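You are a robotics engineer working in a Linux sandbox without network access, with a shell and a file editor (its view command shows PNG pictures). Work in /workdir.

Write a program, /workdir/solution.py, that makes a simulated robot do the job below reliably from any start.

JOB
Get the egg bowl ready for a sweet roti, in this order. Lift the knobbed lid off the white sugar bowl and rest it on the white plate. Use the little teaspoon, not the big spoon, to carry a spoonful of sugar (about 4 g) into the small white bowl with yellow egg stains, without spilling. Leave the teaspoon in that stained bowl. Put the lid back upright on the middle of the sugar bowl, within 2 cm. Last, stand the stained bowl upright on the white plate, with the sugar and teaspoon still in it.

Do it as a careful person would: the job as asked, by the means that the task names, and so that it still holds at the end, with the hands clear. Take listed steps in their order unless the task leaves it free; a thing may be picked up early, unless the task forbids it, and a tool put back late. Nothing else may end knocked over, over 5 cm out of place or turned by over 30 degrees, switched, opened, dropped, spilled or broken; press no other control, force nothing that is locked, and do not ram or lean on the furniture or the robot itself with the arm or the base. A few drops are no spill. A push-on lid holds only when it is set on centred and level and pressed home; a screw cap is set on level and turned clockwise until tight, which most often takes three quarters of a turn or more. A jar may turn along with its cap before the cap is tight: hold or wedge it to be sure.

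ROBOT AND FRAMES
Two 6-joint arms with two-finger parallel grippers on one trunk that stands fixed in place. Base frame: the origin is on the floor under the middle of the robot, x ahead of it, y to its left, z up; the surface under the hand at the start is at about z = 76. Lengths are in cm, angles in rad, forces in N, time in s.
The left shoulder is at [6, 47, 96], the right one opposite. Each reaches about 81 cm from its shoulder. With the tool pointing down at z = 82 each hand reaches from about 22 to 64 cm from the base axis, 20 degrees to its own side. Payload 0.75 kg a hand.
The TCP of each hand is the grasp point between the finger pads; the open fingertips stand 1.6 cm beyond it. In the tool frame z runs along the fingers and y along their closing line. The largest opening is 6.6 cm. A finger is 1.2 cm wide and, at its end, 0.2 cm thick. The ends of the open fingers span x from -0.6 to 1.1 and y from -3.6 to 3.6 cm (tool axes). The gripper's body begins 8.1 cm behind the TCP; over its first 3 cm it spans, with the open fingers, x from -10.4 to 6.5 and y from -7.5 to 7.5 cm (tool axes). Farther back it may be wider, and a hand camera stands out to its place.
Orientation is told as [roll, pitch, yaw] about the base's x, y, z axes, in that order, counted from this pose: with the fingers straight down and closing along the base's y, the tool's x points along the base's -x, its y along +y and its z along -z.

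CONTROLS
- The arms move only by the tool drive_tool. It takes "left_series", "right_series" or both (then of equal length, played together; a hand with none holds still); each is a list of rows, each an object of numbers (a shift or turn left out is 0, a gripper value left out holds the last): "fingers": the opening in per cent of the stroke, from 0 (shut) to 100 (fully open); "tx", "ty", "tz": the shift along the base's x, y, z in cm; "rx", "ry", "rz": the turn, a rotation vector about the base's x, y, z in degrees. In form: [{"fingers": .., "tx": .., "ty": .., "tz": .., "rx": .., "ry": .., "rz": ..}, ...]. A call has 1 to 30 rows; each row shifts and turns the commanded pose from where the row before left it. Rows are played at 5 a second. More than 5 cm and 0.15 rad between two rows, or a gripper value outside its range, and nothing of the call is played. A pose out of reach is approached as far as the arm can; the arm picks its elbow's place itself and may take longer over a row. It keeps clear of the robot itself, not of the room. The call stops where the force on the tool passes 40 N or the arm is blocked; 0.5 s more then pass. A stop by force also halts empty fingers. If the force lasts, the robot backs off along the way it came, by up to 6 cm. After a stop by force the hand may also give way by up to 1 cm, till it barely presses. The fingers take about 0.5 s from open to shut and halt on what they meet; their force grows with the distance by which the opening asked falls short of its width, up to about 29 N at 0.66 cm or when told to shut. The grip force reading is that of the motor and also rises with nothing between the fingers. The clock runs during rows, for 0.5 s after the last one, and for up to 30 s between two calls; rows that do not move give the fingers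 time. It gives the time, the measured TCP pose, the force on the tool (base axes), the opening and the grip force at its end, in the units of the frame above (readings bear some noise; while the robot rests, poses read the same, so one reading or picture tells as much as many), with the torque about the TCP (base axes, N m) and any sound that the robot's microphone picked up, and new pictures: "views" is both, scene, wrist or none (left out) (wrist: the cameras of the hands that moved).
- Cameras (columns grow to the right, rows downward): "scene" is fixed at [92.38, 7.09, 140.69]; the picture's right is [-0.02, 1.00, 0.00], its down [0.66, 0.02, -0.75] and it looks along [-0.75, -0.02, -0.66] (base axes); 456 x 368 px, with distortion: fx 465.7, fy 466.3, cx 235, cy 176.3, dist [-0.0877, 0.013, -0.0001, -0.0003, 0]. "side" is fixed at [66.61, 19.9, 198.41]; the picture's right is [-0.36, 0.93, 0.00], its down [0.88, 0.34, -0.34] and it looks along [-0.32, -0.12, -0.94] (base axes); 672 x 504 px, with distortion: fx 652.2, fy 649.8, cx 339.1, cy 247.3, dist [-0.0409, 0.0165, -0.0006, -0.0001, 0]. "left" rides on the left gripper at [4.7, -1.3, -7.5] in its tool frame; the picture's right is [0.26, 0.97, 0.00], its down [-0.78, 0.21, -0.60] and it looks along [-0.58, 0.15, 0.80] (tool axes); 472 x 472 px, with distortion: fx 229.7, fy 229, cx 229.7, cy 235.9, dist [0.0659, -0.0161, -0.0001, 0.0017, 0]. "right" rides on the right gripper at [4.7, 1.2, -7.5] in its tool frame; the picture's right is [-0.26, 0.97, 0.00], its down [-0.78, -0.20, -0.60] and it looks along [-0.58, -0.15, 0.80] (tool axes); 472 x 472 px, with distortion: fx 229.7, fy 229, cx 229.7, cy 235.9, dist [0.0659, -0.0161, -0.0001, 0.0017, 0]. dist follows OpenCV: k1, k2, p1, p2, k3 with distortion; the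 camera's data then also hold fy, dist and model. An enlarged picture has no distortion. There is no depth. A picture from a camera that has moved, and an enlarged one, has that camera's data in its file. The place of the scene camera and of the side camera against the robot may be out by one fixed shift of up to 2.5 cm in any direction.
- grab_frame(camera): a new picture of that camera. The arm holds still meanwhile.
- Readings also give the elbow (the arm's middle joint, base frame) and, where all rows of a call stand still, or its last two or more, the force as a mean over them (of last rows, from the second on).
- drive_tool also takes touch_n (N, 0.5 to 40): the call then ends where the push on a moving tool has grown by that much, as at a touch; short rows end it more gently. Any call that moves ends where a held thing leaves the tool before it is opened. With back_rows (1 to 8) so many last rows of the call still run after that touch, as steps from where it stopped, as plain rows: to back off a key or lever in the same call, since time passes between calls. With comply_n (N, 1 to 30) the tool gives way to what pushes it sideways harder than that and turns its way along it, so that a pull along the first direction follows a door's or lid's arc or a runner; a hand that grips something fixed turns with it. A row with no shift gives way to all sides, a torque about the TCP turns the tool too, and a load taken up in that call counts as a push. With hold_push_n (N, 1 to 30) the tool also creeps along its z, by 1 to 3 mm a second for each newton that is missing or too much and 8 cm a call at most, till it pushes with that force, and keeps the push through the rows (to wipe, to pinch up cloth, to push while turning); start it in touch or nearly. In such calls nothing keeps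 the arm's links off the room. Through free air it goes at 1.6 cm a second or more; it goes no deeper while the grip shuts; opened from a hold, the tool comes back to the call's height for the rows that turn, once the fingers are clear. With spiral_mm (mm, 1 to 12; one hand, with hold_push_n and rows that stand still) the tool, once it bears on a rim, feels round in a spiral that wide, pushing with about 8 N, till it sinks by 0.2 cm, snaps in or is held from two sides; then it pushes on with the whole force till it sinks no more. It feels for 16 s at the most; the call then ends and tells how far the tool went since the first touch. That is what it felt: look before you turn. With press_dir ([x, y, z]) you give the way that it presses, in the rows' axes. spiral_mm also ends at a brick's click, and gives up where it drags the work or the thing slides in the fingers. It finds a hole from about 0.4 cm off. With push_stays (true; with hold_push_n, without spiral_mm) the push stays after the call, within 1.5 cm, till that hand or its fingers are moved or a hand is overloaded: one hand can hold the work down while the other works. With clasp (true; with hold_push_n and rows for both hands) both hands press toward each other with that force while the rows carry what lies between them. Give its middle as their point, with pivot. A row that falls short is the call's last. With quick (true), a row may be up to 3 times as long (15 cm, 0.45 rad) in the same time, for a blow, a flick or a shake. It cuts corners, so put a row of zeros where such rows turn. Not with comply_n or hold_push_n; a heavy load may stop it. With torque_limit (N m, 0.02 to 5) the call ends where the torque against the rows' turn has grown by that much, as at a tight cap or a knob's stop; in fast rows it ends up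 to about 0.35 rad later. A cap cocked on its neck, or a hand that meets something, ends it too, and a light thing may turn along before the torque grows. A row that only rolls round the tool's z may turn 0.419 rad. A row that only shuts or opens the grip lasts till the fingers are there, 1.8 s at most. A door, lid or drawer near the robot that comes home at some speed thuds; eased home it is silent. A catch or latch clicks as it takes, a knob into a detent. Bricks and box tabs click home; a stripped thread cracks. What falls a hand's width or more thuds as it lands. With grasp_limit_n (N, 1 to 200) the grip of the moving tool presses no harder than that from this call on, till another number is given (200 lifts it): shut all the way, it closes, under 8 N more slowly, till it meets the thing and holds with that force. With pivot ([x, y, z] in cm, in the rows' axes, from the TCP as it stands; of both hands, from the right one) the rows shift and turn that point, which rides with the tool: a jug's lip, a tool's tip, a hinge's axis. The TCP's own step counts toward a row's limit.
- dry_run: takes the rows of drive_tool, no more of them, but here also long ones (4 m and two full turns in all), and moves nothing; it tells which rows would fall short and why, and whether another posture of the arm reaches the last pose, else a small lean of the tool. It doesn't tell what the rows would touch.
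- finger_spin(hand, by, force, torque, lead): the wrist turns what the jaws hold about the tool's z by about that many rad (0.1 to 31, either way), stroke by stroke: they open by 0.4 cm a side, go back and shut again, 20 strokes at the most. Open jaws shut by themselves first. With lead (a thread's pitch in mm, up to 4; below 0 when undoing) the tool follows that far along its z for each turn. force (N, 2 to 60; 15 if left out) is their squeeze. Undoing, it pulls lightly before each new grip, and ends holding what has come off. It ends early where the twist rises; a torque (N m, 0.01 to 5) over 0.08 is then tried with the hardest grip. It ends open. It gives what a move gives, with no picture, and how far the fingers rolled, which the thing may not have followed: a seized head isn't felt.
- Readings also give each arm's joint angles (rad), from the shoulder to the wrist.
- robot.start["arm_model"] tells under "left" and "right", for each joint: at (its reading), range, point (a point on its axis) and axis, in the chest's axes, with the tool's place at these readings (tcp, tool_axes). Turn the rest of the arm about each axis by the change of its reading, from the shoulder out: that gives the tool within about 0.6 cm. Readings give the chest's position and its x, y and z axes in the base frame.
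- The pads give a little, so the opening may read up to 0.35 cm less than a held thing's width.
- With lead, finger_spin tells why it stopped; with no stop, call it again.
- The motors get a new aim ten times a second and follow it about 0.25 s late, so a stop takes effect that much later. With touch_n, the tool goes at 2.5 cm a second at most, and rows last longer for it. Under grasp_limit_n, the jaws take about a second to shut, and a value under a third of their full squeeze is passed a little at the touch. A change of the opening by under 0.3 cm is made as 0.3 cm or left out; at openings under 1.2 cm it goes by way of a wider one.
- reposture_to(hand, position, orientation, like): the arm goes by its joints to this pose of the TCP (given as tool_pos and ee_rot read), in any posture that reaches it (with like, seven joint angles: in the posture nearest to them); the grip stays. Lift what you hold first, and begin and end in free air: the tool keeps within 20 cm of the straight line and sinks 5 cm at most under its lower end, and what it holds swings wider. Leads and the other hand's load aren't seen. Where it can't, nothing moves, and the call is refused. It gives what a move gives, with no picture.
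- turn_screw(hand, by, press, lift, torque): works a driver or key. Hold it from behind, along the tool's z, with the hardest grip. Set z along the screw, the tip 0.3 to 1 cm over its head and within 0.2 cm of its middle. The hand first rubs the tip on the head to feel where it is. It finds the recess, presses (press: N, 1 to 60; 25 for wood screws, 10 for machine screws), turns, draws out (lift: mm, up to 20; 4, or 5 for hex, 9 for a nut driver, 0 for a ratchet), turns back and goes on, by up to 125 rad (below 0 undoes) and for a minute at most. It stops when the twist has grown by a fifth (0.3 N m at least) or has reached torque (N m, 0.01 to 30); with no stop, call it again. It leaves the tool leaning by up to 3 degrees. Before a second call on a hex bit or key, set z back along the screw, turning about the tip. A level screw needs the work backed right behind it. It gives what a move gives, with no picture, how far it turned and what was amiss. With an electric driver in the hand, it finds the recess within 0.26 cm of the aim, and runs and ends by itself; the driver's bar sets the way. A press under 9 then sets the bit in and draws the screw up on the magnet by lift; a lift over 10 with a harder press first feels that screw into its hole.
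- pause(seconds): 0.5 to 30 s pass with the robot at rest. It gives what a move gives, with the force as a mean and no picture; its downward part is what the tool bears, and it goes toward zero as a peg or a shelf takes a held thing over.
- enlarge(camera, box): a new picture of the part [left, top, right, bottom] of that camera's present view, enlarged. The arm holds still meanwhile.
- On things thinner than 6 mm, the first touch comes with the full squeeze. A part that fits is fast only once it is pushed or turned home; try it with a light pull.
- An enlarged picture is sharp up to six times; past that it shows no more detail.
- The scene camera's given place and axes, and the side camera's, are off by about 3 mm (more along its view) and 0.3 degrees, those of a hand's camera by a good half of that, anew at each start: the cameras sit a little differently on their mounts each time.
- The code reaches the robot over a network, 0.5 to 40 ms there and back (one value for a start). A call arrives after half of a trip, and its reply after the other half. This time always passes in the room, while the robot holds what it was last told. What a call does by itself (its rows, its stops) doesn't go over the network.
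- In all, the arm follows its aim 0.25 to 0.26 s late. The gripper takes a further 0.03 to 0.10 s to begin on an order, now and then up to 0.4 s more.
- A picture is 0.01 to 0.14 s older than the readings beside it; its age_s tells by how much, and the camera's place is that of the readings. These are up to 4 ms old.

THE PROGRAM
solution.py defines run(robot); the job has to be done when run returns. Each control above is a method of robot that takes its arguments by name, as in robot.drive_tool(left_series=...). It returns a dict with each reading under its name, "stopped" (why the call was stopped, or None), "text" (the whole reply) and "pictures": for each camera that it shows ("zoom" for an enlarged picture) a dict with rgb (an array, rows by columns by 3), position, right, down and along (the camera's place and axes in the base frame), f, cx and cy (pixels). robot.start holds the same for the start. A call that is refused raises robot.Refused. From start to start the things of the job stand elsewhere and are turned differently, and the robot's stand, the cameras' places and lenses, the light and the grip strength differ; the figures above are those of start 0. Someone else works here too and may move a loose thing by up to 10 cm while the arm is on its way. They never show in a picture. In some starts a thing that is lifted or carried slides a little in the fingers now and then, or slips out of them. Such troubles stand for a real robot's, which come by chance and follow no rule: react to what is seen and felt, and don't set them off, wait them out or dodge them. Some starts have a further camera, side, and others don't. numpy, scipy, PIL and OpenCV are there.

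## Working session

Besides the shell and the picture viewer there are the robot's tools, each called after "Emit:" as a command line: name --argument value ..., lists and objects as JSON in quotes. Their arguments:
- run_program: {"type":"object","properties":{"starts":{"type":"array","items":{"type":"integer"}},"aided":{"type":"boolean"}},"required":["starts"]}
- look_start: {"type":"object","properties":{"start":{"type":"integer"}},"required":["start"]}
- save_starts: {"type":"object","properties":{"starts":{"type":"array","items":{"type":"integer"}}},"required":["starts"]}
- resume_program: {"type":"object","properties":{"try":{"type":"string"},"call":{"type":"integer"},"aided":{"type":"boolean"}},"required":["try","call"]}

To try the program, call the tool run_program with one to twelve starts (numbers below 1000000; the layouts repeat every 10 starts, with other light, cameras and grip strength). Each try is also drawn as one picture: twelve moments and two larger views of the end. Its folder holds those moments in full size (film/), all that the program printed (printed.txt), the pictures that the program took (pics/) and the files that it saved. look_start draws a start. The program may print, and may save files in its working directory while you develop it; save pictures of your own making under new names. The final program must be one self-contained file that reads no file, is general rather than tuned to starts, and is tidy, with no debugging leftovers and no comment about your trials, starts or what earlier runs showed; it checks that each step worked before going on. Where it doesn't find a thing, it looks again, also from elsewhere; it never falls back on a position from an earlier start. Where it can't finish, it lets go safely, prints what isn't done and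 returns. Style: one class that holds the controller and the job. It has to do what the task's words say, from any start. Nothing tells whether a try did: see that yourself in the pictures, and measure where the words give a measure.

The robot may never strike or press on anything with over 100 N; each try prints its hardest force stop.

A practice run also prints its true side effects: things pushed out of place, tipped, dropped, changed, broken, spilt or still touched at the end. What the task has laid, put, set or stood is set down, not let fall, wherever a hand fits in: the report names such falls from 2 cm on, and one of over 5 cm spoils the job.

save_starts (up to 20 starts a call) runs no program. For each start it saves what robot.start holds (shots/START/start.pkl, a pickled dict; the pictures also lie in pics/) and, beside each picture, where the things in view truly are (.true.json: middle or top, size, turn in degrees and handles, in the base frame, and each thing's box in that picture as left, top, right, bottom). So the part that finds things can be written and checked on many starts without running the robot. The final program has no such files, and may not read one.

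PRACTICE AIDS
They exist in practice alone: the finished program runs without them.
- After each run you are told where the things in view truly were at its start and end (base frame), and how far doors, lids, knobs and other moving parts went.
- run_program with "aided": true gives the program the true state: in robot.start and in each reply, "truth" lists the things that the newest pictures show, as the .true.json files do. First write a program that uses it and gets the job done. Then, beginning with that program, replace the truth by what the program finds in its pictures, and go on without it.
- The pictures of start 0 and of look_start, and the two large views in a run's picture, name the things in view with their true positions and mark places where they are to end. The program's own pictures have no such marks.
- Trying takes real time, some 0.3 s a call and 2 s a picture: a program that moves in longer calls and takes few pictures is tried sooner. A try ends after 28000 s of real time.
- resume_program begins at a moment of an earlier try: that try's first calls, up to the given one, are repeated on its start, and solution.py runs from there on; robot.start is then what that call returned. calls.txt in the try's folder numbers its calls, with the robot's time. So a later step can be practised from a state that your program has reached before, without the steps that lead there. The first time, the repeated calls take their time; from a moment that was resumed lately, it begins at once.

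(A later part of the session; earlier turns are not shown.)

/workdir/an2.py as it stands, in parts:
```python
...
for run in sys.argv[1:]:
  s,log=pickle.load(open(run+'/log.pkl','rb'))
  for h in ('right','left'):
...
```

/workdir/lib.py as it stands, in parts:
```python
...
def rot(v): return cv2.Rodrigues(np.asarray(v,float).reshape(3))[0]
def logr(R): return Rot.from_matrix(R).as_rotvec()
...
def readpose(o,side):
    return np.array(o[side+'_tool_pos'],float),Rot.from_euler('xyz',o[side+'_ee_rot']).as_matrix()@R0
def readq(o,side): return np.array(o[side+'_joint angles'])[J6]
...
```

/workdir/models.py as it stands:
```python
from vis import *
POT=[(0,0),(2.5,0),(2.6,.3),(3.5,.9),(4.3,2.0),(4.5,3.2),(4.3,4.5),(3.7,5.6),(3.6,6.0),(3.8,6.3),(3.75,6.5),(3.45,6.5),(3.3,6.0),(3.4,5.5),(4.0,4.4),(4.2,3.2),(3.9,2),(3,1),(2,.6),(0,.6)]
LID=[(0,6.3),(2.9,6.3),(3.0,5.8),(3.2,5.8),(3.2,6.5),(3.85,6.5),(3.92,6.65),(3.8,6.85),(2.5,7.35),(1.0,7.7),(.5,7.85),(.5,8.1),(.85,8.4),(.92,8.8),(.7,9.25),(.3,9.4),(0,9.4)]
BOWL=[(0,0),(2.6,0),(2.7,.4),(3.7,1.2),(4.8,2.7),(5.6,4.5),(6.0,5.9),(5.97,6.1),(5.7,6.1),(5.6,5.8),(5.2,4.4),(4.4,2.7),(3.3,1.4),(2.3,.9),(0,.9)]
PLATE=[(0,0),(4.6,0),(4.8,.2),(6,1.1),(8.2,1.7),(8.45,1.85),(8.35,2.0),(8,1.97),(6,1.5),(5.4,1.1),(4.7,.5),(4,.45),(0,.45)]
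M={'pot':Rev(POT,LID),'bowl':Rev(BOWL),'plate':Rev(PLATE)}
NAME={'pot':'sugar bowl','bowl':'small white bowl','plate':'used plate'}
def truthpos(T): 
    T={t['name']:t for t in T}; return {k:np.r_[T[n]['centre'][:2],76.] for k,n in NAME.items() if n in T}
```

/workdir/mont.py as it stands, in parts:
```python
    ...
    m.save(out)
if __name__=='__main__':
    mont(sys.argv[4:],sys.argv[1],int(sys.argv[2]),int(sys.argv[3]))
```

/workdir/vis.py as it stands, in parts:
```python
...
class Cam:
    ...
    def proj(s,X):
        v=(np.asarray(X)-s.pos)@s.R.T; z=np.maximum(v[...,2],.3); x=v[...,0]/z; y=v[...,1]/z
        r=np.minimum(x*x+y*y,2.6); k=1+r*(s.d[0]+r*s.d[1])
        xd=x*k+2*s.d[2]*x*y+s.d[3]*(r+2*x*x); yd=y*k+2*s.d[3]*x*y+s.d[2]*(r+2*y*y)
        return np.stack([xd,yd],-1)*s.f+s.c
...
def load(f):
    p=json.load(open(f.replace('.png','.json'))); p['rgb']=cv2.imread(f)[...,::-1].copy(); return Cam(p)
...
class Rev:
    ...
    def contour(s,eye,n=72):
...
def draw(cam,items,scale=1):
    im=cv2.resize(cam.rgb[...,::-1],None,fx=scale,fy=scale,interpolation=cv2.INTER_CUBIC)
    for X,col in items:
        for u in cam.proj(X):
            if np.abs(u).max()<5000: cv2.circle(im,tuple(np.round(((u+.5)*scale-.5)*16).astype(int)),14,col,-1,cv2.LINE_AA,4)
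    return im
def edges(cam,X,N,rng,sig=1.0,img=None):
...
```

```bash
cd /workdir
cat > fitm.py <<'E'
from models import *
import pickle,glob
from scipy.optimize import least_squares
import models
views=[]
for st in (3,5,19):
    d=f'runs/004_start{st}'; s=pickle.load(open(d+'/s.pkl','rb')); P=truthpos(s['truth'])
    fs=sorted(glob.glob(d+'/pics/*_zoom.png'))
    for ci in (0,1):
        views.append({n:(load(fs[4*ci+k]),P[n]) for k,n in((0,'pot'),(1,'bowl'),(3,'plate'))})
def fitpos(cam,m,p,rngs=(60,40,20,10,5,3)):
    p=p.copy()
    for rng in rngs:
        X,N=m.contour(cam.pos-p); e,n,w=edges(cam,X+p,N,rng)
        f=lambda d:np.r_[w*((cam.proj(X+p+d)-e)*n).sum(1),d*(1 if rng>8 else .05)]
        p+=least_squares(f,np.zeros(3),loss='cauchy',f_scale=max(.5,rng/6)).x
    return p
def coarse(cam,m,p):
    X,N=m.contour(cam.pos-p); u=cam.proj(X+p); n=cam.proj(X+p+.02*N)-u; n/=np.linalg.norm(n,axis=1)[:,None]
    g=cv2.GaussianBlur(cam.rgb.mean(2).astype(np.float32),(0,0),2); gx=cv2.Sobel(g,-1,1,0)/8; gy=cv2.Sobel(g,-1,0,1)/8; mg=np.hypot(gx,gy)+.5; gx/=mg; gy/=mg
    D=np.stack(np.meshgrid(np.arange(-120,121,2),np.arange(-120,121,2)),-1).reshape(-1,1,2); q=(u+D).astype(np.float32)
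    a=cv2.remap(gx,q[...,0],q[...,1],1)*n[:,0]+cv2.remap(gy,q[...,0],q[...,1],1)*n[:,1]
    d=D[(a**4).sum(1).argmax(),0]; z=(p-cam.pos)@cam.R[2]
    return p+(d[0]*cam.R[0]+d[1]*cam.R[1])*z/cam.f[0]
if __name__=='__main__':
    ims=[];out=[]
    for v in views:
        for n,(cam,p) in v.items():
            q=fitpos(cam,M[n],coarse(cam,M[n],p),(10,5,3)); print(n,(q-p).round(2)); out.append((n,cam,q,p))
            X,N=M[n].contour(cam.pos-q); im=draw(cam,[(X+q,(0,0,255))],1.5); ims.append(cv2.resize(im,(640,500)))
    pickle.dump(out,open('views.pkl','wb'))
    cv2.imwrite('pics/a.png',np.vstack([np.hstack(ims[i:i+3]) for i in (0,6,9)]))
E
python3 fitm.py
```

```text
pot [-0.34 -0.37  0.94]
bowl [0.3  0.19 1.54]
plate [ 0.21 -0.06  1.59]
pot [0.05 0.02 1.71]
bowl [0.12 0.15 1.91]
plate [0.1  0.   2.02]
pot [ 0.   -0.07  2.07]
bowl [ 0.33 -0.81  2.98]
plate [ 0.33 -0.77  2.97]
pot [-0.26 -0.52  2.05]
bowl [-0.11 -0.23  2.51]
plate [-0.13 -0.34  2.87]
pot [-0.04  0.73  2.16]
bowl [0.07 0.14 2.75]
plate [ 0.28 -0.    3.06]
pot [0.11 0.09 1.98]
bowl [-0.46  0.49  3.  ]
plate [-0.05  0.24  2.13]
```

View /workdir/pics/a.png

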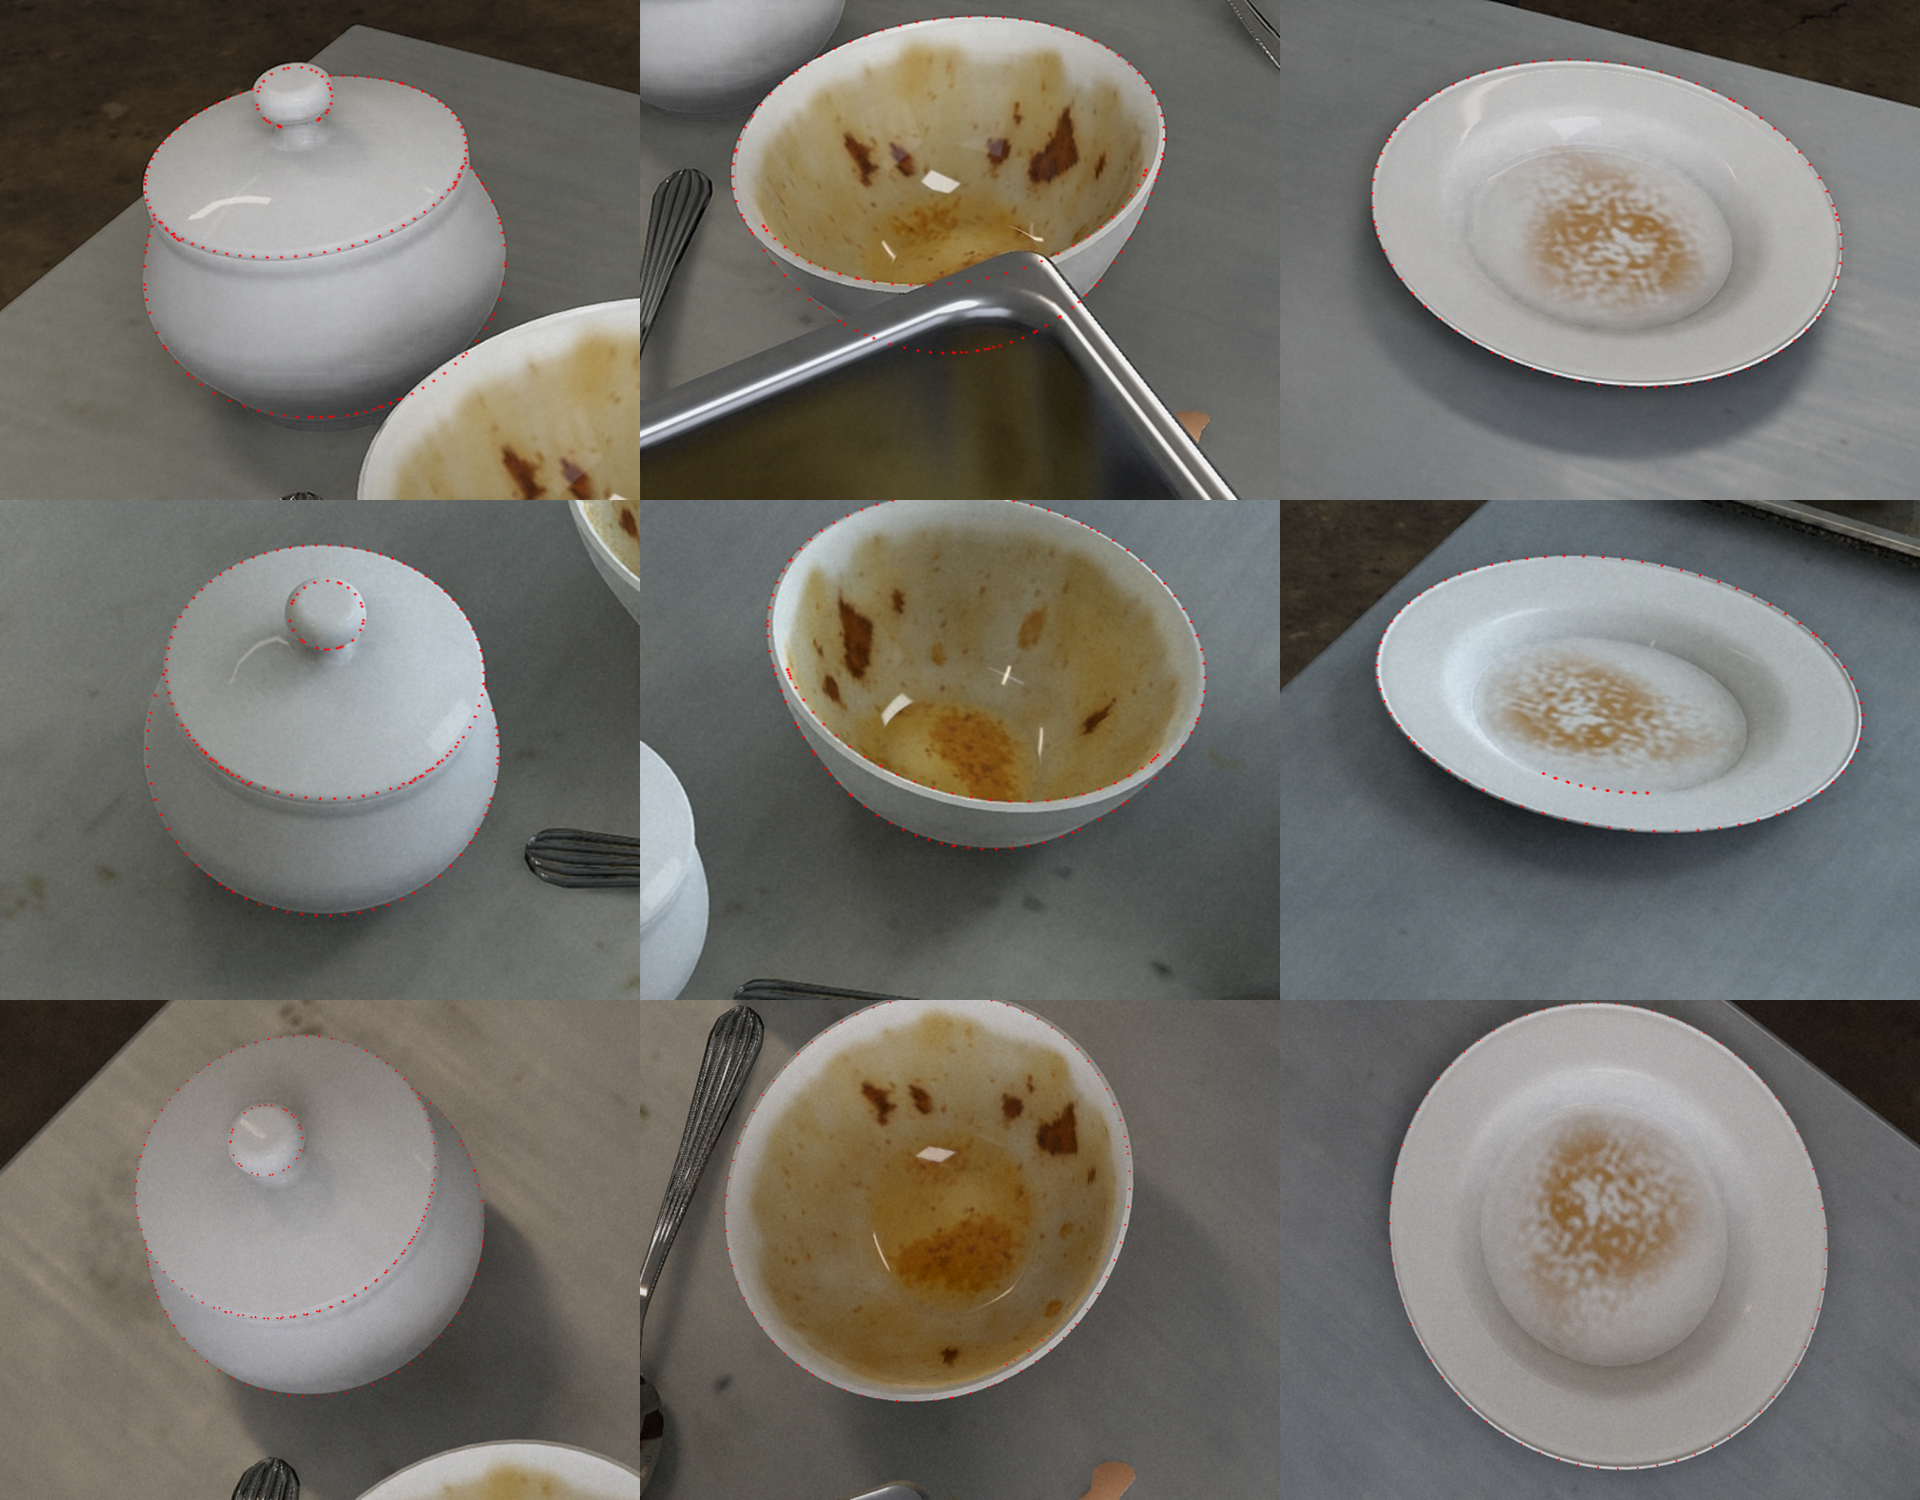

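```bash
cd /workdir; cat > fith.py <<'E'
from models import *
from lib import *
import pickle,glob,copy,sys
from scipy.optimize import least_squares
def moved(cam,x,about):
    c=copy.copy(cam); E=rot(x[3:]); c.pos=about+x[:3]+E@(cam.pos-about); c.R=cam.R@E.T; return c
def ori(cam,sig=1.5):
    g=cv2.GaussianBlur(cam.rgb.mean(2).astype(np.float32),(0,0),sig); gx=cv2.Sobel(g,-1,1,0)/8; gy=cv2.Sobel(g,-1,0,1)/8; mg=np.hypot(gx,gy)+1
    m=cv2.erode((g>55).astype(np.uint8),np.ones((7,7),np.uint8))
    return gx/mg*m,gy/mg*m
def pts(cam,P):
    X=[];N=[];I=[]
    for k,(n,p) in enumerate(P.items()):
        x,nn=M[n].contour(cam.pos-p); X.append(x+p);N.append(nn);I+= [k]*len(x)
    X=np.vstack(X);N=np.vstack(N);u=cam.proj(X); ok=(np.abs(u-236)<270).all(1)&((X-cam.pos)@cam.R[2]>2)
    return X[ok],N[ok],np.array(I)[ok]
def fithand(cam,P,tcp):
    gx,gy=ori(cam,2); X,N,_=pts(cam,P); rng=np.random.default_rng(0)
    X=X[::2];N=N[::2]
    def score(xs):
        E=Rot.from_rotvec(xs[:,3:]).as_matrix()
        Y=np.einsum('kij,kni->knj',E,X[None]-tcp-xs[:,None,:3])+tcp
        u=cam.proj(Y).astype(np.float32)
        a=cv2.remap(gx,u[...,0],u[...,1],1)*n[:,0]+cv2.remap(gy,u[...,0],u[...,1],1)*n[:,1]
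        return (a**4).sum(1)
    n=cam.proj(X+.02*N)-cam.proj(X); n/=np.linalg.norm(n,axis=1)[:,None]
    sg=np.array([.5,.5,.5,.05,.05,.05]); xs=rng.normal(size=(8000,6))*sg
    for it in range(7):
        sc=score(xs); top=xs[np.argsort(-sc)[:60]]
        xs=np.vstack([top,np.repeat(top,30,0)+rng.normal(size=(1800,6))*sg*.3*.7**it])
    x=top[0]
    for r in(6,4,3,2):
        c=moved(cam,x,tcp); X,N,I=pts(c,P); e,n,w=edges(c,X,N,r)
        f=lambda x:np.r_[w*((moved(cam,x,tcp).proj(X)-e)*n).sum(1),x/sg*.7]
        s=least_squares(f,x,loss='cauchy',f_scale=.7,x_scale=sg); x=s.x
    good=(np.abs(((moved(cam,x,tcp).proj(X)-e)*n).sum(1))<1)&(w>.3)
    sd=np.sqrt(np.diag(np.linalg.inv(s.jac.T@s.jac)))*2
    return x,np.bincount(I[good],minlength=3),sd,moved(cam,x,tcp)
if __name__=='__main__':
  np.set_printoptions(precision=1,suppress=True,linewidth=200,floatmode='fixed',formatter={'float':'{:5.1f}'.format})
  res=[]
  for run in sys.argv[1:]:
    s,log=pickle.load(open(run+'/log.pkl','rb')); P=truthpos(s['truth']); ims=[]; print(run)
    for h,q,n,o in [('right',0,0,s),('left',0,0,s)]+log:
        if h not in o.get('pictures',{}): continue
        cam=Cam(o['pictures'][h]); p,R=readpose(o,h)
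        x,g,sd,c=fithand(cam,P,p)
        print(h[0],'q',readq(o,h),'dp',x[:3]*10,'dr',np.degrees(x[3:]),'tool',np.degrees(R.T@x[3:]),g,'sd %.1f %.1f'%(sd[:3].max()*10,np.degrees(sd[3:].max())))
        ims.append(cv2.resize(draw(c,[(pts(c,P)[0],(0,0,255))]),(380,380))); res.append((run,h,readq(o,h),p,R,x,g,sd,c,P))
    while len(ims)%5: ims.append(0*ims[0])
    cv2.imwrite('pics/h_%s.png'%run[-2:],np.vstack([np.hstack(ims[i:i+5]) for i in range(0,len(ims),5)]))
  pickle.dump(res,open('hand.pkl','wb'))
E
time python3 fith.py runs/003_start6 runs/003_start0 runs/003_start13
```

```text
runs/003_start6
r q [  1.1   0.3   1.1   0.0   1.8   1.0] dp [  0.7   1.2  -2.8] dr [  0.4   1.1  -0.0] tool [ -0.4   1.1   0.0] [174  84  17] sd 4.0 0.6
l q [  1.1   0.3   1.2   0.0   1.7   1.1] dp [ -1.1  -1.6   5.9] dr [ -2.5   2.8  -1.2] tool [  2.5   2.8   1.2] [12 76 42] sd 6.5 1.3
r q [  0.7   0.2   1.6   0.0   1.3  -0.0] dp [  1.1  -2.1  -3.3] dr [  1.3   1.1  -0.0] tool [ -1.7   0.1  -0.0] [159  73   7] sd 1.6 0.6
r q [  0.7   0.3   1.7   0.0   0.8  -0.0] dp [  1.7  -1.1  -3.2] dr [  0.8   0.3  -0.2] tool [ -0.7  -0.3   0.5] [115  76   1] sd 1.0 0.5
r q [  0.8   0.3   1.9   0.0   0.4  -0.0] dp [  3.4  -0.9  -2.8] dr [  0.6   0.3  -0.5] tool [ -0.2  -0.2   0.8] [ 70 109  23] sd 0.7 0.4
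r q [  0.9   0.4   1.4  -0.0   1.3   1.6] dp [ -0.1  -0.9  -3.6] dr [  0.8   0.7  -0.6] tool [ -0.2   1.0   0.6] [169  47   0] sd 1.4 0.7
r q [  0.9   0.4   1.6  -0.0   0.9   3.0] dp [ -4.0 -14.2  13.5] dr [ -1.8  -2.3   5.6] tool [ -1.7  -0.2  -6.1] [56 17  0] sd 3.2 1.5
r q [  0.8   0.7   1.1  -0.0   1.7   3.0] dp [ -3.4  -1.0  -4.0] dr [  0.8  -0.0  -0.3] tool [  0.4   0.7   0.1] [86  0  0] sd 1.6 1.2
r q [  0.9   0.4   1.5  -0.0   0.8   3.0] dp [  1.0  -1.5  -3.2] dr [  0.9   0.9  -0.3] tool [  1.0   0.3   0.8] [80 38  0] sd 1.2 0.6
r q [  0.9   0.4   1.5  -0.0   1.1   1.6] dp [  1.6  -1.2  -3.5] dr [  0.8   1.1  -0.7] tool [  0.1   1.2   0.9] [153  54   0] sd 1.1 0.5
r q [  0.9   0.4   1.5   0.0   1.1  -0.0] dp [  1.2  -0.0  -3.2] dr [  0.8   0.7  -0.4] tool [ -0.9  -0.2   0.6] [138 115  26] sd 0.9 0.5
r q [  1.0   0.5   1.4   0.0   1.1  -0.0] dp [  1.6   1.1  -3.1] dr [  0.6   0.8  -0.8] tool [ -0.9  -0.0   0.9] [80 70 45] sd 1.1 0.4
r q [  0.7   0.2   1.7   0.0   0.9  -0.0] dp [  1.3  -0.8  -3.7] dr [  0.9   0.5  -0.2] tool [ -0.9  -0.3   0.5] [134  90   6] sd 1.3 0.5
l q [  0.7   0.2   1.8   0.0   1.2  -0.0] dp [ -2.4  -2.1   1.1] dr [ -3.2   1.2  -0.2] tool [  3.2  -1.1   0.2] [ 6 95 66] sd 2.5 1.0
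l q [  0.7   0.2   2.1   0.1   0.4  -0.1] dp [ -0.6   8.7   9.0] dr [ -3.5   1.1   2.1] tool [  1.9  -1.5  -3.4] [20 38 36] sd 2.0 0.8
l q [  0.8   0.4   1.6   0.0   0.5  -0.0] dp [  1.6  -0.8   4.4] dr [ -1.2   0.7   0.1] tool [  1.0  -0.5  -0.8] [ 64 113   0] sd 1.5 0.5
l q [  0.9   0.5   1.5   0.1   0.4  -0.1] dp [  2.7   2.1   3.7] dr [ -1.6   0.5  -0.0] tool [  1.0  -1.0  -0.9] [84 78  0] sd 0.9 0.4
l q [  1.0   0.6   1.4   0.1   0.3  -0.1] dp [  1.8   4.1   4.2] dr [ -2.1   0.3   0.0] tool [  0.9  -1.6  -1.0] [97 33  0] sd 1.7 0.7
l q [  0.8   0.4   1.6   0.0   0.8  -0.0] dp [ -1.0  -2.8   5.6] dr [ -1.7   1.2   0.1] tool [  1.9  -0.4  -0.7] [  3 121  10] sd 1.7 0.7
runs/003_start0
r q [  0.9   0.3   1.3   0.0   1.5   0.9] dp [  2.4  -3.1   1.2] dr [ -0.8  -0.4  -2.0] tool [  0.8  -0.4   2.0] [162  49   0] sd 3.3 0.8
l q [  0.9   0.3   1.2   0.0   1.7   0.9] dp [  4.5   1.3  -4.3] dr [  2.4  -1.9  -1.2] tool [ -2.4  -1.9   1.2] [42 30 73] sd 6.5 1.4
r q [  0.7   0.2   1.6   0.0   1.3  -0.0] dp [  2.4  -1.6   0.9] dr [ -0.9  -0.2  -1.8] tool [  0.8   0.4   1.8] [140  65   0] sd 2.0 0.8
r q [  0.7   0.3   1.7   0.0   0.8  -0.0] dp [  1.5  -1.3   0.1] dr [ -0.0   0.6  -1.6] tool [  0.2   0.4   1.7] [111  76   0] sd 1.3 0.7
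r q [  0.8   0.3   1.9   0.0   0.4  -0.1] dp [  0.6   1.0  -0.7] dr [ -0.1   0.5  -1.5] tool [  0.6   0.4   1.4] [ 71 110  12] sd 0.7 0.3
r q [  0.9   0.5   1.4  -0.0   1.3   1.6] dp [  1.8  -1.3   0.7] dr [ -1.2  -0.5  -2.3] tool [  0.7  -1.1   2.3] [161  43   0] sd 1.6 0.8
r q [  0.9   0.4   1.6  -0.0   0.9   3.0] dp [  0.2  -1.7  -0.1] dr [ -0.9   0.2  -1.9] tool [ -0.6  -1.0   1.8] [83 21  0] sd 1.7 1.0
r q [  0.8   0.7   1.1  -0.0   1.7   3.0] dp [ -0.8  -1.7   0.5] dr [ -2.0  -1.2  -1.7] tool [ -1.5  -1.0   2.2] [92  0  0] sd 1.6 1.3
r q [  0.9   0.4   1.5  -0.0   0.8   3.0] dp [  0.4  -2.2  -0.6] dr [ -0.4   1.0  -1.6] tool [  0.1  -0.9   1.6] [72 40  0] sd 1.3 0.7
r q [  0.9   0.4   1.5  -0.0   1.1   1.6] dp [  2.7  -2.1   0.9] dr [ -0.9   0.3  -2.3] tool [  0.9  -0.7   2.2] [157  52   0] sd 1.3 0.7
r q [  0.9   0.4   1.5   0.0   1.1  -0.0] dp [  1.9  -1.0   0.2] dr [ -0.4  -0.1  -2.0] tool [  0.6   0.2   2.0] [146 111   0] sd 1.1 0.5
r q [  1.0   0.5   1.4   0.0   1.1  -0.0] dp [  2.0   1.5   0.5] dr [ -1.1  -0.4  -2.4] tool [  1.1   0.6   2.3] [93 63 45] sd 1.0 0.4
r q [  0.7   0.2   1.7   0.0   0.9  -0.0] dp [  0.2  -0.5  -0.4] dr [ -0.4  -0.2  -1.7] tool [  0.9   0.1   1.5] [127  81   3] sd 1.3 0.5
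l q [  0.7   0.2   1.8   0.0   1.2  -0.0] dp [  3.3   2.9  -3.6] dr [  2.2  -1.0  -2.9] tool [ -2.3   0.6   2.9] [ 0 95 69] sd 2.5 0.9
l q [  0.7   0.2   2.1   0.1   0.4  -0.1] dp [  1.1  -2.9   2.6] dr [  2.2   1.4  -3.8] tool [  1.2   2.6   3.7] [ 0 68 20] sd 4.1 1.4
l q [  0.8   0.4   1.6   0.0   0.5  -0.0] dp [ -1.8  -8.3  -4.0] dr [  3.4  -2.0  -3.0] tool [ -1.4   1.3   4.6] [ 55 113   0] sd 1.4 0.5
l q [  0.9   0.5   1.5   0.1   0.4  -0.1] dp [ -9.9  -3.8  -3.7] dr [  2.0  -2.8  -1.1] tool [ -1.7  -0.0   3.3] [89 31  0] sd 1.3 0.5
l q [  1.0   0.6   1.4   0.1   0.3  -0.1] dp [ -6.1  -6.8  -4.6] dr [  2.0  -2.6  -3.1] tool [  0.2   0.4   4.5] [96 32  0] sd 1.6 0.6
l q [  0.8   0.4   1.6   0.0   0.8  -0.0] dp [ -0.5  -6.4  -2.6] dr [  3.1  -1.7  -2.3] tool [ -2.5   1.2   3.2] [ 16 119   5] sd 1.3 0.6
runs/003_start13
r q [  0.9   0.2   1.3   0.0   1.7   0.9] dp [ -7.4  10.3   3.0] dr [  3.6  -1.5  -1.3] tool [ -3.6  -1.4   1.2] [145  53  33] sd 2.9 0.7
l q [  1.1   0.3   1.2   0.0   1.7   1.1] dp [ -2.2 -14.1  10.3] dr [  0.8   2.5   2.1] tool [ -0.8   2.5  -2.1] [12 54 34] sd 6.0 1.3
r q [  0.7   0.2   1.6   0.0   1.3  -0.0] dp [ -5.3   5.1   3.0] dr [  3.3  -2.3  -1.6] tool [ -1.3  -3.9   1.5] [168  66   3] sd 1.6 0.6
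r q [  0.7   0.3   1.7   0.0   0.8  -0.0] dp [ -4.9   2.3   5.9] dr [  4.6  -1.4  -1.3] tool [ -1.9  -4.1   2.0] [115  89  10] sd 0.9 0.5
r q [  0.8   0.3   1.9   0.0   0.4  -0.0] dp [  0.6  -0.8   7.5] dr [  5.8   0.8  -0.4] tool [ -3.8  -3.5   2.9] [54 79 38] sd 0.9 0.4
r q [  0.9   0.4   1.4  -0.0   1.3   1.6] dp [ -6.9  11.5   1.9] dr [  3.9  -2.2  -1.8] tool [ -4.3   0.8   1.8] [164  44   0] sd 1.8 0.8
r q [  0.9   0.4   1.6  -0.0   0.9   3.0] dp [  6.8  -7.0  34.4] dr [  5.0   5.7   2.4] tool [  7.6   1.9  -0.8] [34 13  0] sd 3.5 1.6
r q [  0.8   0.7   1.1  -0.0   1.7   3.0] dp [ -4.8  10.3  -2.8] dr [  3.3  -3.0  -1.6] tool [ -0.4   4.4   1.6] [95  0  0] sd 2.4 1.3
r q [  0.9   0.4   1.5  -0.0   0.8   3.0] dp [ -3.4   8.9   7.7] dr [  3.5  -1.3  -1.5] tool [ -0.0   3.6   1.9] [64 42 12] sd 0.9 0.4
r q [  0.9   0.4   1.5  -0.0   1.1   1.6] dp [ -5.5  11.5   4.6] dr [  3.5  -1.6  -2.2] tool [ -3.7   0.7   2.4] [166  76   0] sd 1.2 0.5
r q [  0.9   0.4   1.5   0.0   1.1  -0.0] dp [ -6.8   7.2   4.1] dr [  3.7  -1.8  -1.8] tool [ -0.8  -4.0   1.9] [153 114  21] sd 0.9 0.5
r q [  1.0   0.5   1.5   0.0   1.1  -0.0] dp [ -8.0   4.2   5.8] dr [  6.2  -1.0  -1.0] tool [ -2.6  -5.7   1.2] [41 49 26] sd 1.6 0.6
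r q [  0.8   0.2   1.7   0.0   0.9  -0.0] dp [ -2.1  -0.9   6.3] dr [  5.8  -0.3  -1.2] tool [ -3.5  -4.2   2.3] [113  61  28] sd 1.5 0.5
l q [  0.7   0.2   1.8   0.0   1.2  -0.0] dp [ -3.8 -14.0  -0.7] dr [ -1.2  -0.0   5.7] tool [  1.0  -0.9  -5.7] [ 4 42 60] sd 2.5 0.9
l q [  0.7   0.2   2.1   0.1   0.4  -0.1] dp [  0.9   3.0   8.4] dr [ -5.0   1.9   6.5] tool [  1.1  -1.9  -8.1] [ 6 52 37] sd 1.8 0.7
l q [  0.8   0.4   1.6   0.0   0.5  -0.0] dp [  2.2  -1.4   7.6] dr [ -4.7   2.7   5.6] tool [  1.1  -1.9  -7.5] [ 76 117   0] sd 1.4 0.5
l q [  0.9   0.5   1.5   0.1   0.4  -0.1] dp [  1.5   4.9   7.4] dr [ -6.0   3.0   5.4] tool [  0.6  -3.1  -8.0] [78 63  0] sd 1.1 0.5
l q [  1.0   0.6   1.4   0.1   0.3  -0.1] dp [  3.0   4.3   8.9] dr [ -5.5   3.9   4.8] tool [  0.5  -2.8  -7.8] [93 34  0] sd 1.5 0.7
l q [  0.8   0.4   1.6   0.0   0.8  -0.0] dp [ -1.3  -4.9   8.0] dr [ -4.2   2.3   6.3] tool [  2.3  -1.7  -7.4] [  0 111  15] sd 1.9 0.7
real	0m31.889s
user	0m30.483s
sys	0m2.393s
```

View /workdir/pics/h_13.png

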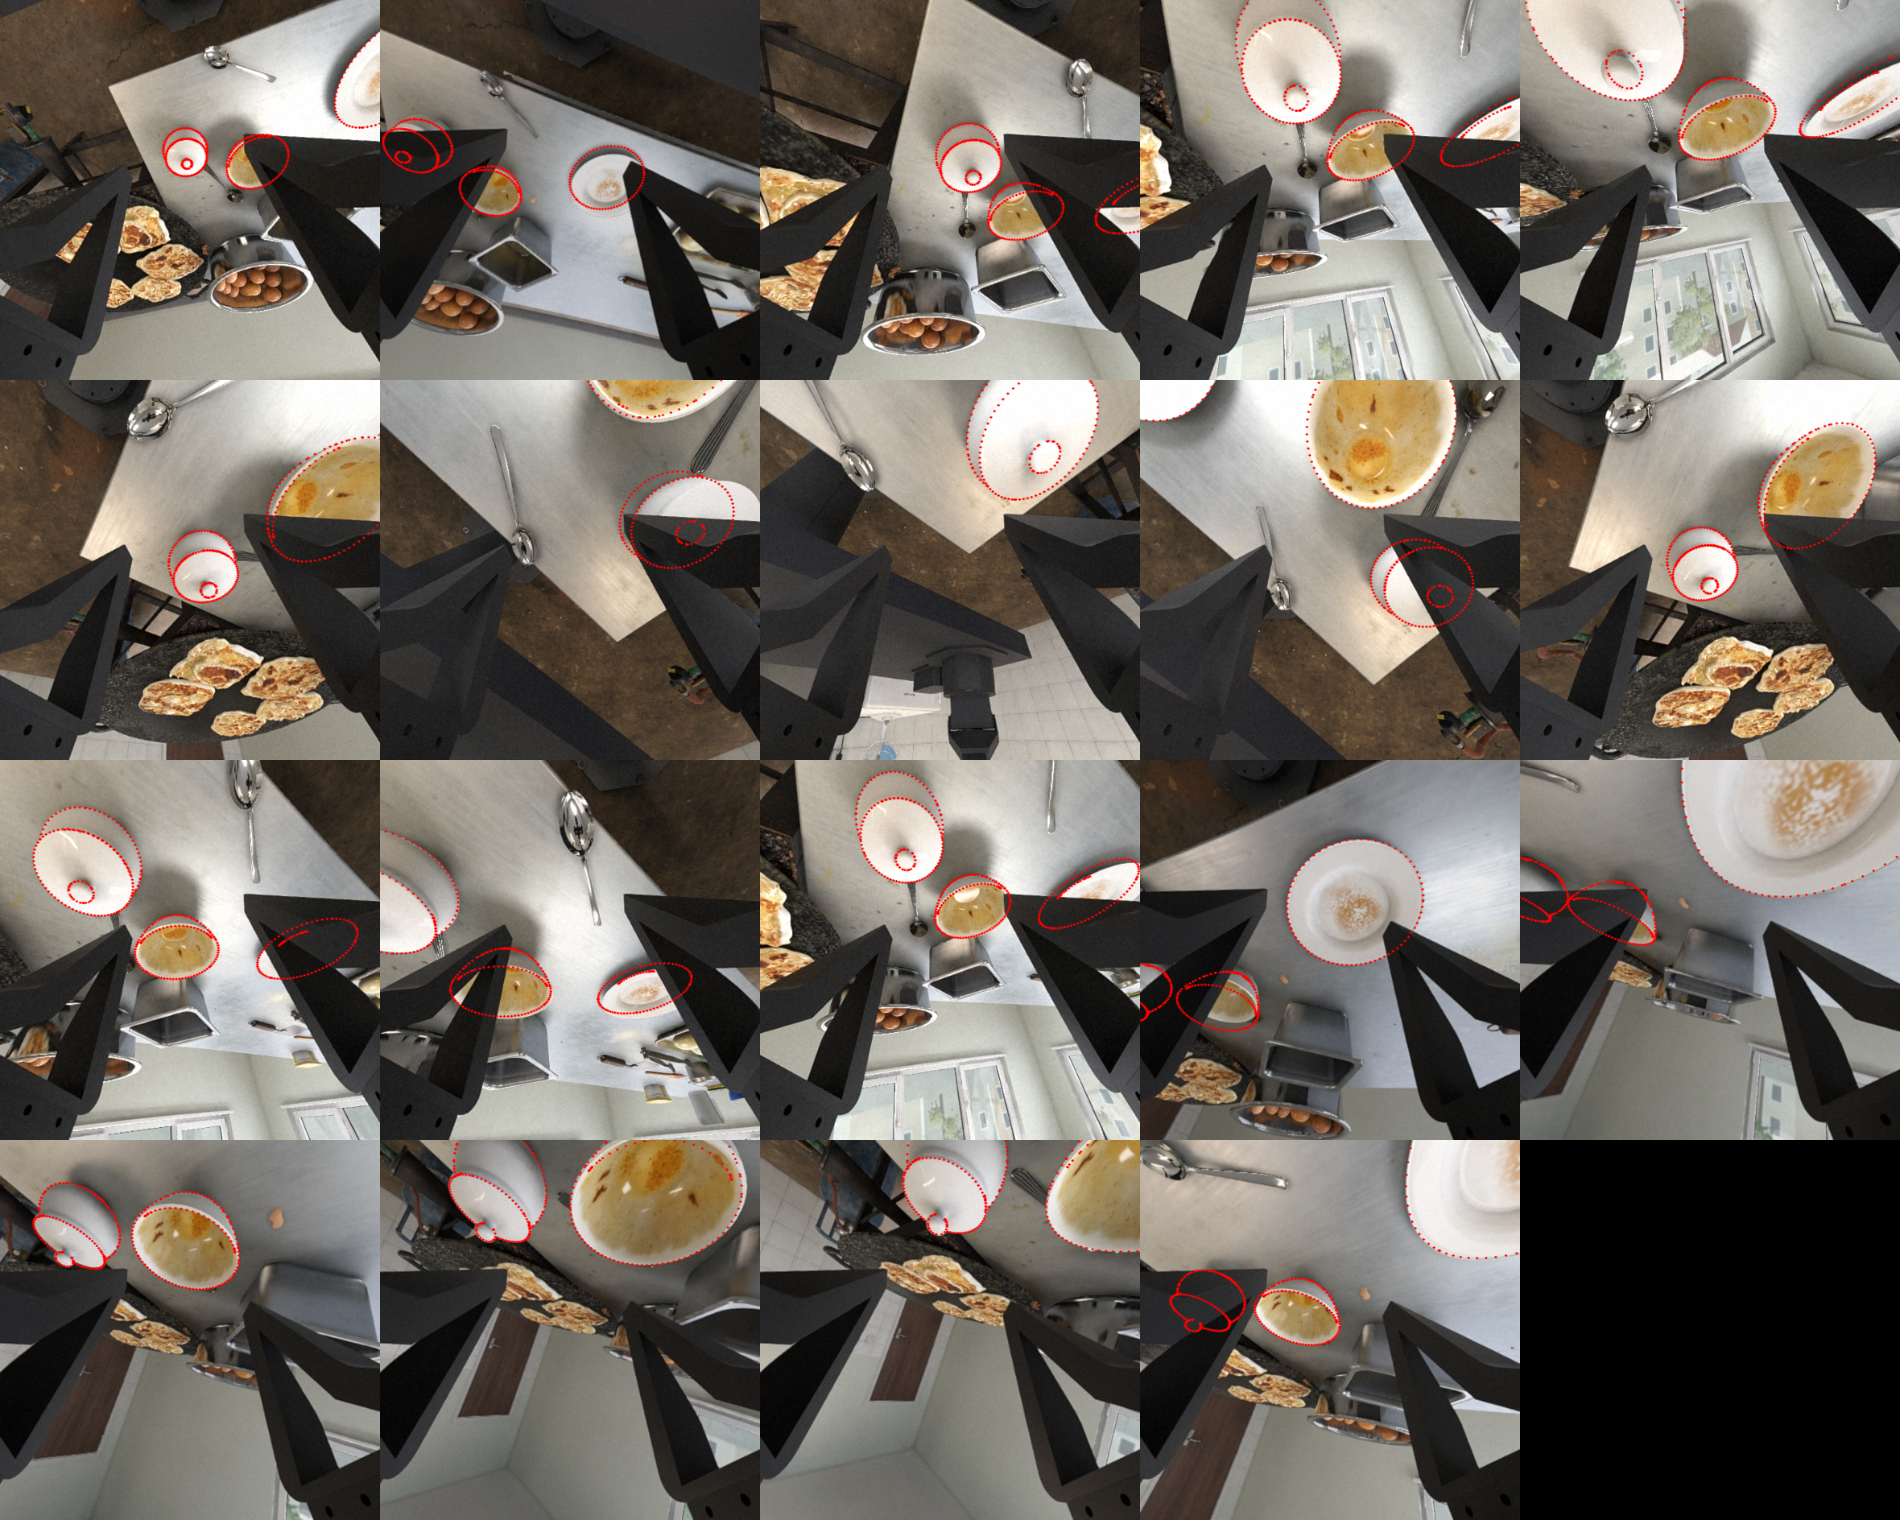

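```bash
cd /workdir; cat > fitq.py <<'E'
from fith import *
np.set_printoptions(precision=1,suppress=True,linewidth=200,floatmode='fixed',formatter={'float':'{:5.1f}'.format})
res=pickle.load(open('hand.pkl','rb'))
for run in sorted({r[0] for r in res}):
    s,log=pickle.load(open(run+'/log.pkl','rb'))
    for h in('right','left'):
        k=Kin(s,h); L=[r for r in res if r[0]==run and r[1]==h]
        def pred(d,q):
            p0,Ra=k.fk(q); p,R=k.fk(q+d[:6]); return np.r_[p-p0+R@d[6:9],logr(R@Ra.T)]
        f=lambda d:np.r_[np.concatenate([(pred(d,r[2])-r[5])/r[7] for r in L]),d[:6]/.1,d[6:]/.15]
        o=least_squares(f,np.zeros(9),loss='cauchy',x_scale=[.01]*6+[.1]*3)
        print(run,h,'dq deg',np.degrees(o.x[:6]),o.x[6:]*10)
        for r in L:
            e=r[5]-pred(o.x,r[2]); print('     ',e[:3]*10,np.degrees(e[3:]),'sd %.1f'%(r[7][:3].max()*10))
E
python3 fitq.py
```

```text
runs/003_start0 right dq deg [  0.2   0.3  -0.6  -1.1   0.9   2.6] [ -0.8  -0.1  -0.1]
      [  0.2  -1.3   0.7] [  0.3   0.1   0.3] sd 3.3
      [  0.5  -0.3   0.2] [  0.3   0.0   0.3] sd 2.0
      [  0.1  -1.0   0.1] [  0.5   0.2   0.1] sd 1.3
      [ -0.1   0.1  -0.3] [ -0.0  -0.3  -0.1] sd 0.7
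      [ -0.1   0.8   0.3] [ -0.1  -0.0  -0.2] sd 1.6
      [ -0.4  -0.2   0.1] [ -0.2   0.3  -0.0] sd 1.7
      [ -1.4   0.8  -0.5] [ -0.4  -0.2   0.5] sd 1.6
      [  0.1  -1.0   0.1] [  0.1   0.7   0.2] sd 1.3
      [  0.9  -0.2   0.7] [ -0.0   0.5  -0.3] sd 1.3
      [  0.2  -0.2   0.1] [  0.5   0.0   0.0] sd 1.1
      [  0.3   2.1   0.5] [ -0.1  -0.1  -0.5] sd 1.0
      [ -1.4   0.1  -0.6] [  0.3  -0.5   0.2] sd 1.3
runs/003_start0 left dq deg [  1.0   0.5  -0.2  -3.3   0.2  -0.5] [ -0.5   0.3   0.5]
      [  0.7  -0.2  -1.5] [  0.1   0.4   0.1] sd 6.5
      [  0.1   0.6  -1.0] [ -0.4   0.6  -0.1] sd 2.5
      [  2.8   0.4   5.7] [ -0.2   2.9  -0.3] sd 4.1
      [  0.5  -4.7  -0.2] [  0.9   0.2  -0.1] sd 1.4
      [ -5.1   1.1   0.5] [ -0.3  -0.5   1.7] sd 1.3
      [  0.2  -1.8  -0.2] [ -0.2  -0.0  -0.4] sd 1.6
      [ -0.8  -5.5   1.0] [  0.7   0.3   0.5] sd 1.3
runs/003_start13 right dq deg [  0.6  -1.9   2.6   1.1  -4.5   1.9] [  2.4   0.6   0.1]
      [ -0.9   1.2   2.1] [ -0.1   0.0  -0.0] sd 2.9
      [ -0.3  -2.0   2.2] [  0.2   0.1   0.1] sd 1.6
      [  0.8  -3.5   0.6] [  0.8   0.3   0.4] sd 0.9
      [  6.8  -4.4  -0.3] [  1.8   2.2   1.3] sd 0.9
      [ -1.0   0.7  -1.4] [  0.2  -0.7  -0.2] sd 1.8
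      [ 10.1 -16.3  28.0] [  1.0   6.8   4.0] sd 3.5
      [ -3.5  -1.4  -3.1] [ -0.0  -1.0  -0.2] sd 2.4
      [  0.1  -0.1  -1.4] [ -0.6  -0.3  -0.0] sd 0.9
      [  0.3   1.1  -0.2] [ -0.3  -0.2  -0.6] sd 1.2
      [ -0.6   0.3  -0.1] [ -0.0  -0.3  -0.1] sd 0.9
      [ -1.3  -2.4   1.3] [  2.4   0.1   0.7] sd 1.6
      [  4.0  -7.0   1.9] [  2.0   1.3   0.4] sd 1.5
runs/003_start13 left dq deg [ -0.7  -0.3   1.1   4.1  -3.1   3.4] [ -0.0  -0.7  -6.9]
      [  1.2  -3.2   6.3] [  4.8  -0.0  -1.8] sd 6.0
      [ -3.1  -4.4  -5.1] [  3.1  -0.6  -0.2] sd 2.5
      [  0.2   1.9   0.7] [  0.1   0.6   0.0] sd 1.8
      [  1.8  -1.9  -0.3] [  0.7   0.0   0.1] sd 1.4
      [ -0.3   1.2  -0.8] [ -0.6  -0.4   0.2] sd 1.1
      [  0.1  -0.6   0.7] [ -0.3  -0.1  -0.2] sd 1.5
      [ -0.5  -0.3   1.3] [  0.7   0.3   0.5] sd 1.9
runs/003_start6 right dq deg [ -0.5  -0.1   0.3   1.1  -0.3  -0.4] [ -0.7  -0.5   2.8]
      [  0.0   1.3   0.9] [ -0.2   0.2  -0.1] sd 4.0
      [  0.7  -2.3   0.4] [  0.4   0.6   0.4] sd 1.6
      [ -0.4  -0.7  -0.0] [  0.1  -0.1   0.3] sd 1.0
      [  0.2   0.2  -0.3] [  0.0  -0.1   0.2] sd 0.7
      [ -0.5   0.2   0.1] [  0.1  -0.1  -0.3] sd 1.4
      [ -4.2 -13.3  17.2] [ -2.4  -3.0   6.2] sd 3.2
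      [ -2.2   0.0  -0.5] [ -0.1  -0.9   0.0] sd 1.6
      [  0.0  -0.6   0.5] [  0.3   0.3   0.2] sd 1.2
      [  0.8  -0.1   0.2] [  0.1   0.4  -0.3] sd 1.1
      [ -0.2  -0.0   0.3] [  0.1   0.0  -0.0] sd 0.9
      [  0.3   1.2   0.4] [ -0.1   0.0  -0.3] sd 1.1
      [ -0.5  -0.7  -0.5] [  0.2  -0.1   0.3] sd 1.3
runs/003_start6 left dq deg [ -0.6  -0.4   0.3   2.9  -0.6  -1.9] [  0.1   0.3  -0.5]
      [  3.7   1.2   3.7] [ -0.4   0.7   0.4] sd 6.5
      [  0.1   2.1  -1.0] [ -0.6   0.2  -0.0] sd 2.5
      [ -1.6   7.9   6.0] [ -2.1   0.9   1.3] sd 2.0
      [  0.7  -1.4   0.7] [  0.4   0.1  -0.2] sd 1.5
      [  0.1   0.1  -0.4] [ -0.2  -0.0  -0.5] sd 0.9
      [ -1.6   1.9  -0.1] [ -0.8  -0.2  -0.5] sd 1.7
      [ -0.1  -1.1   2.4] [  0.3   0.2   0.1] sd 1.7
```

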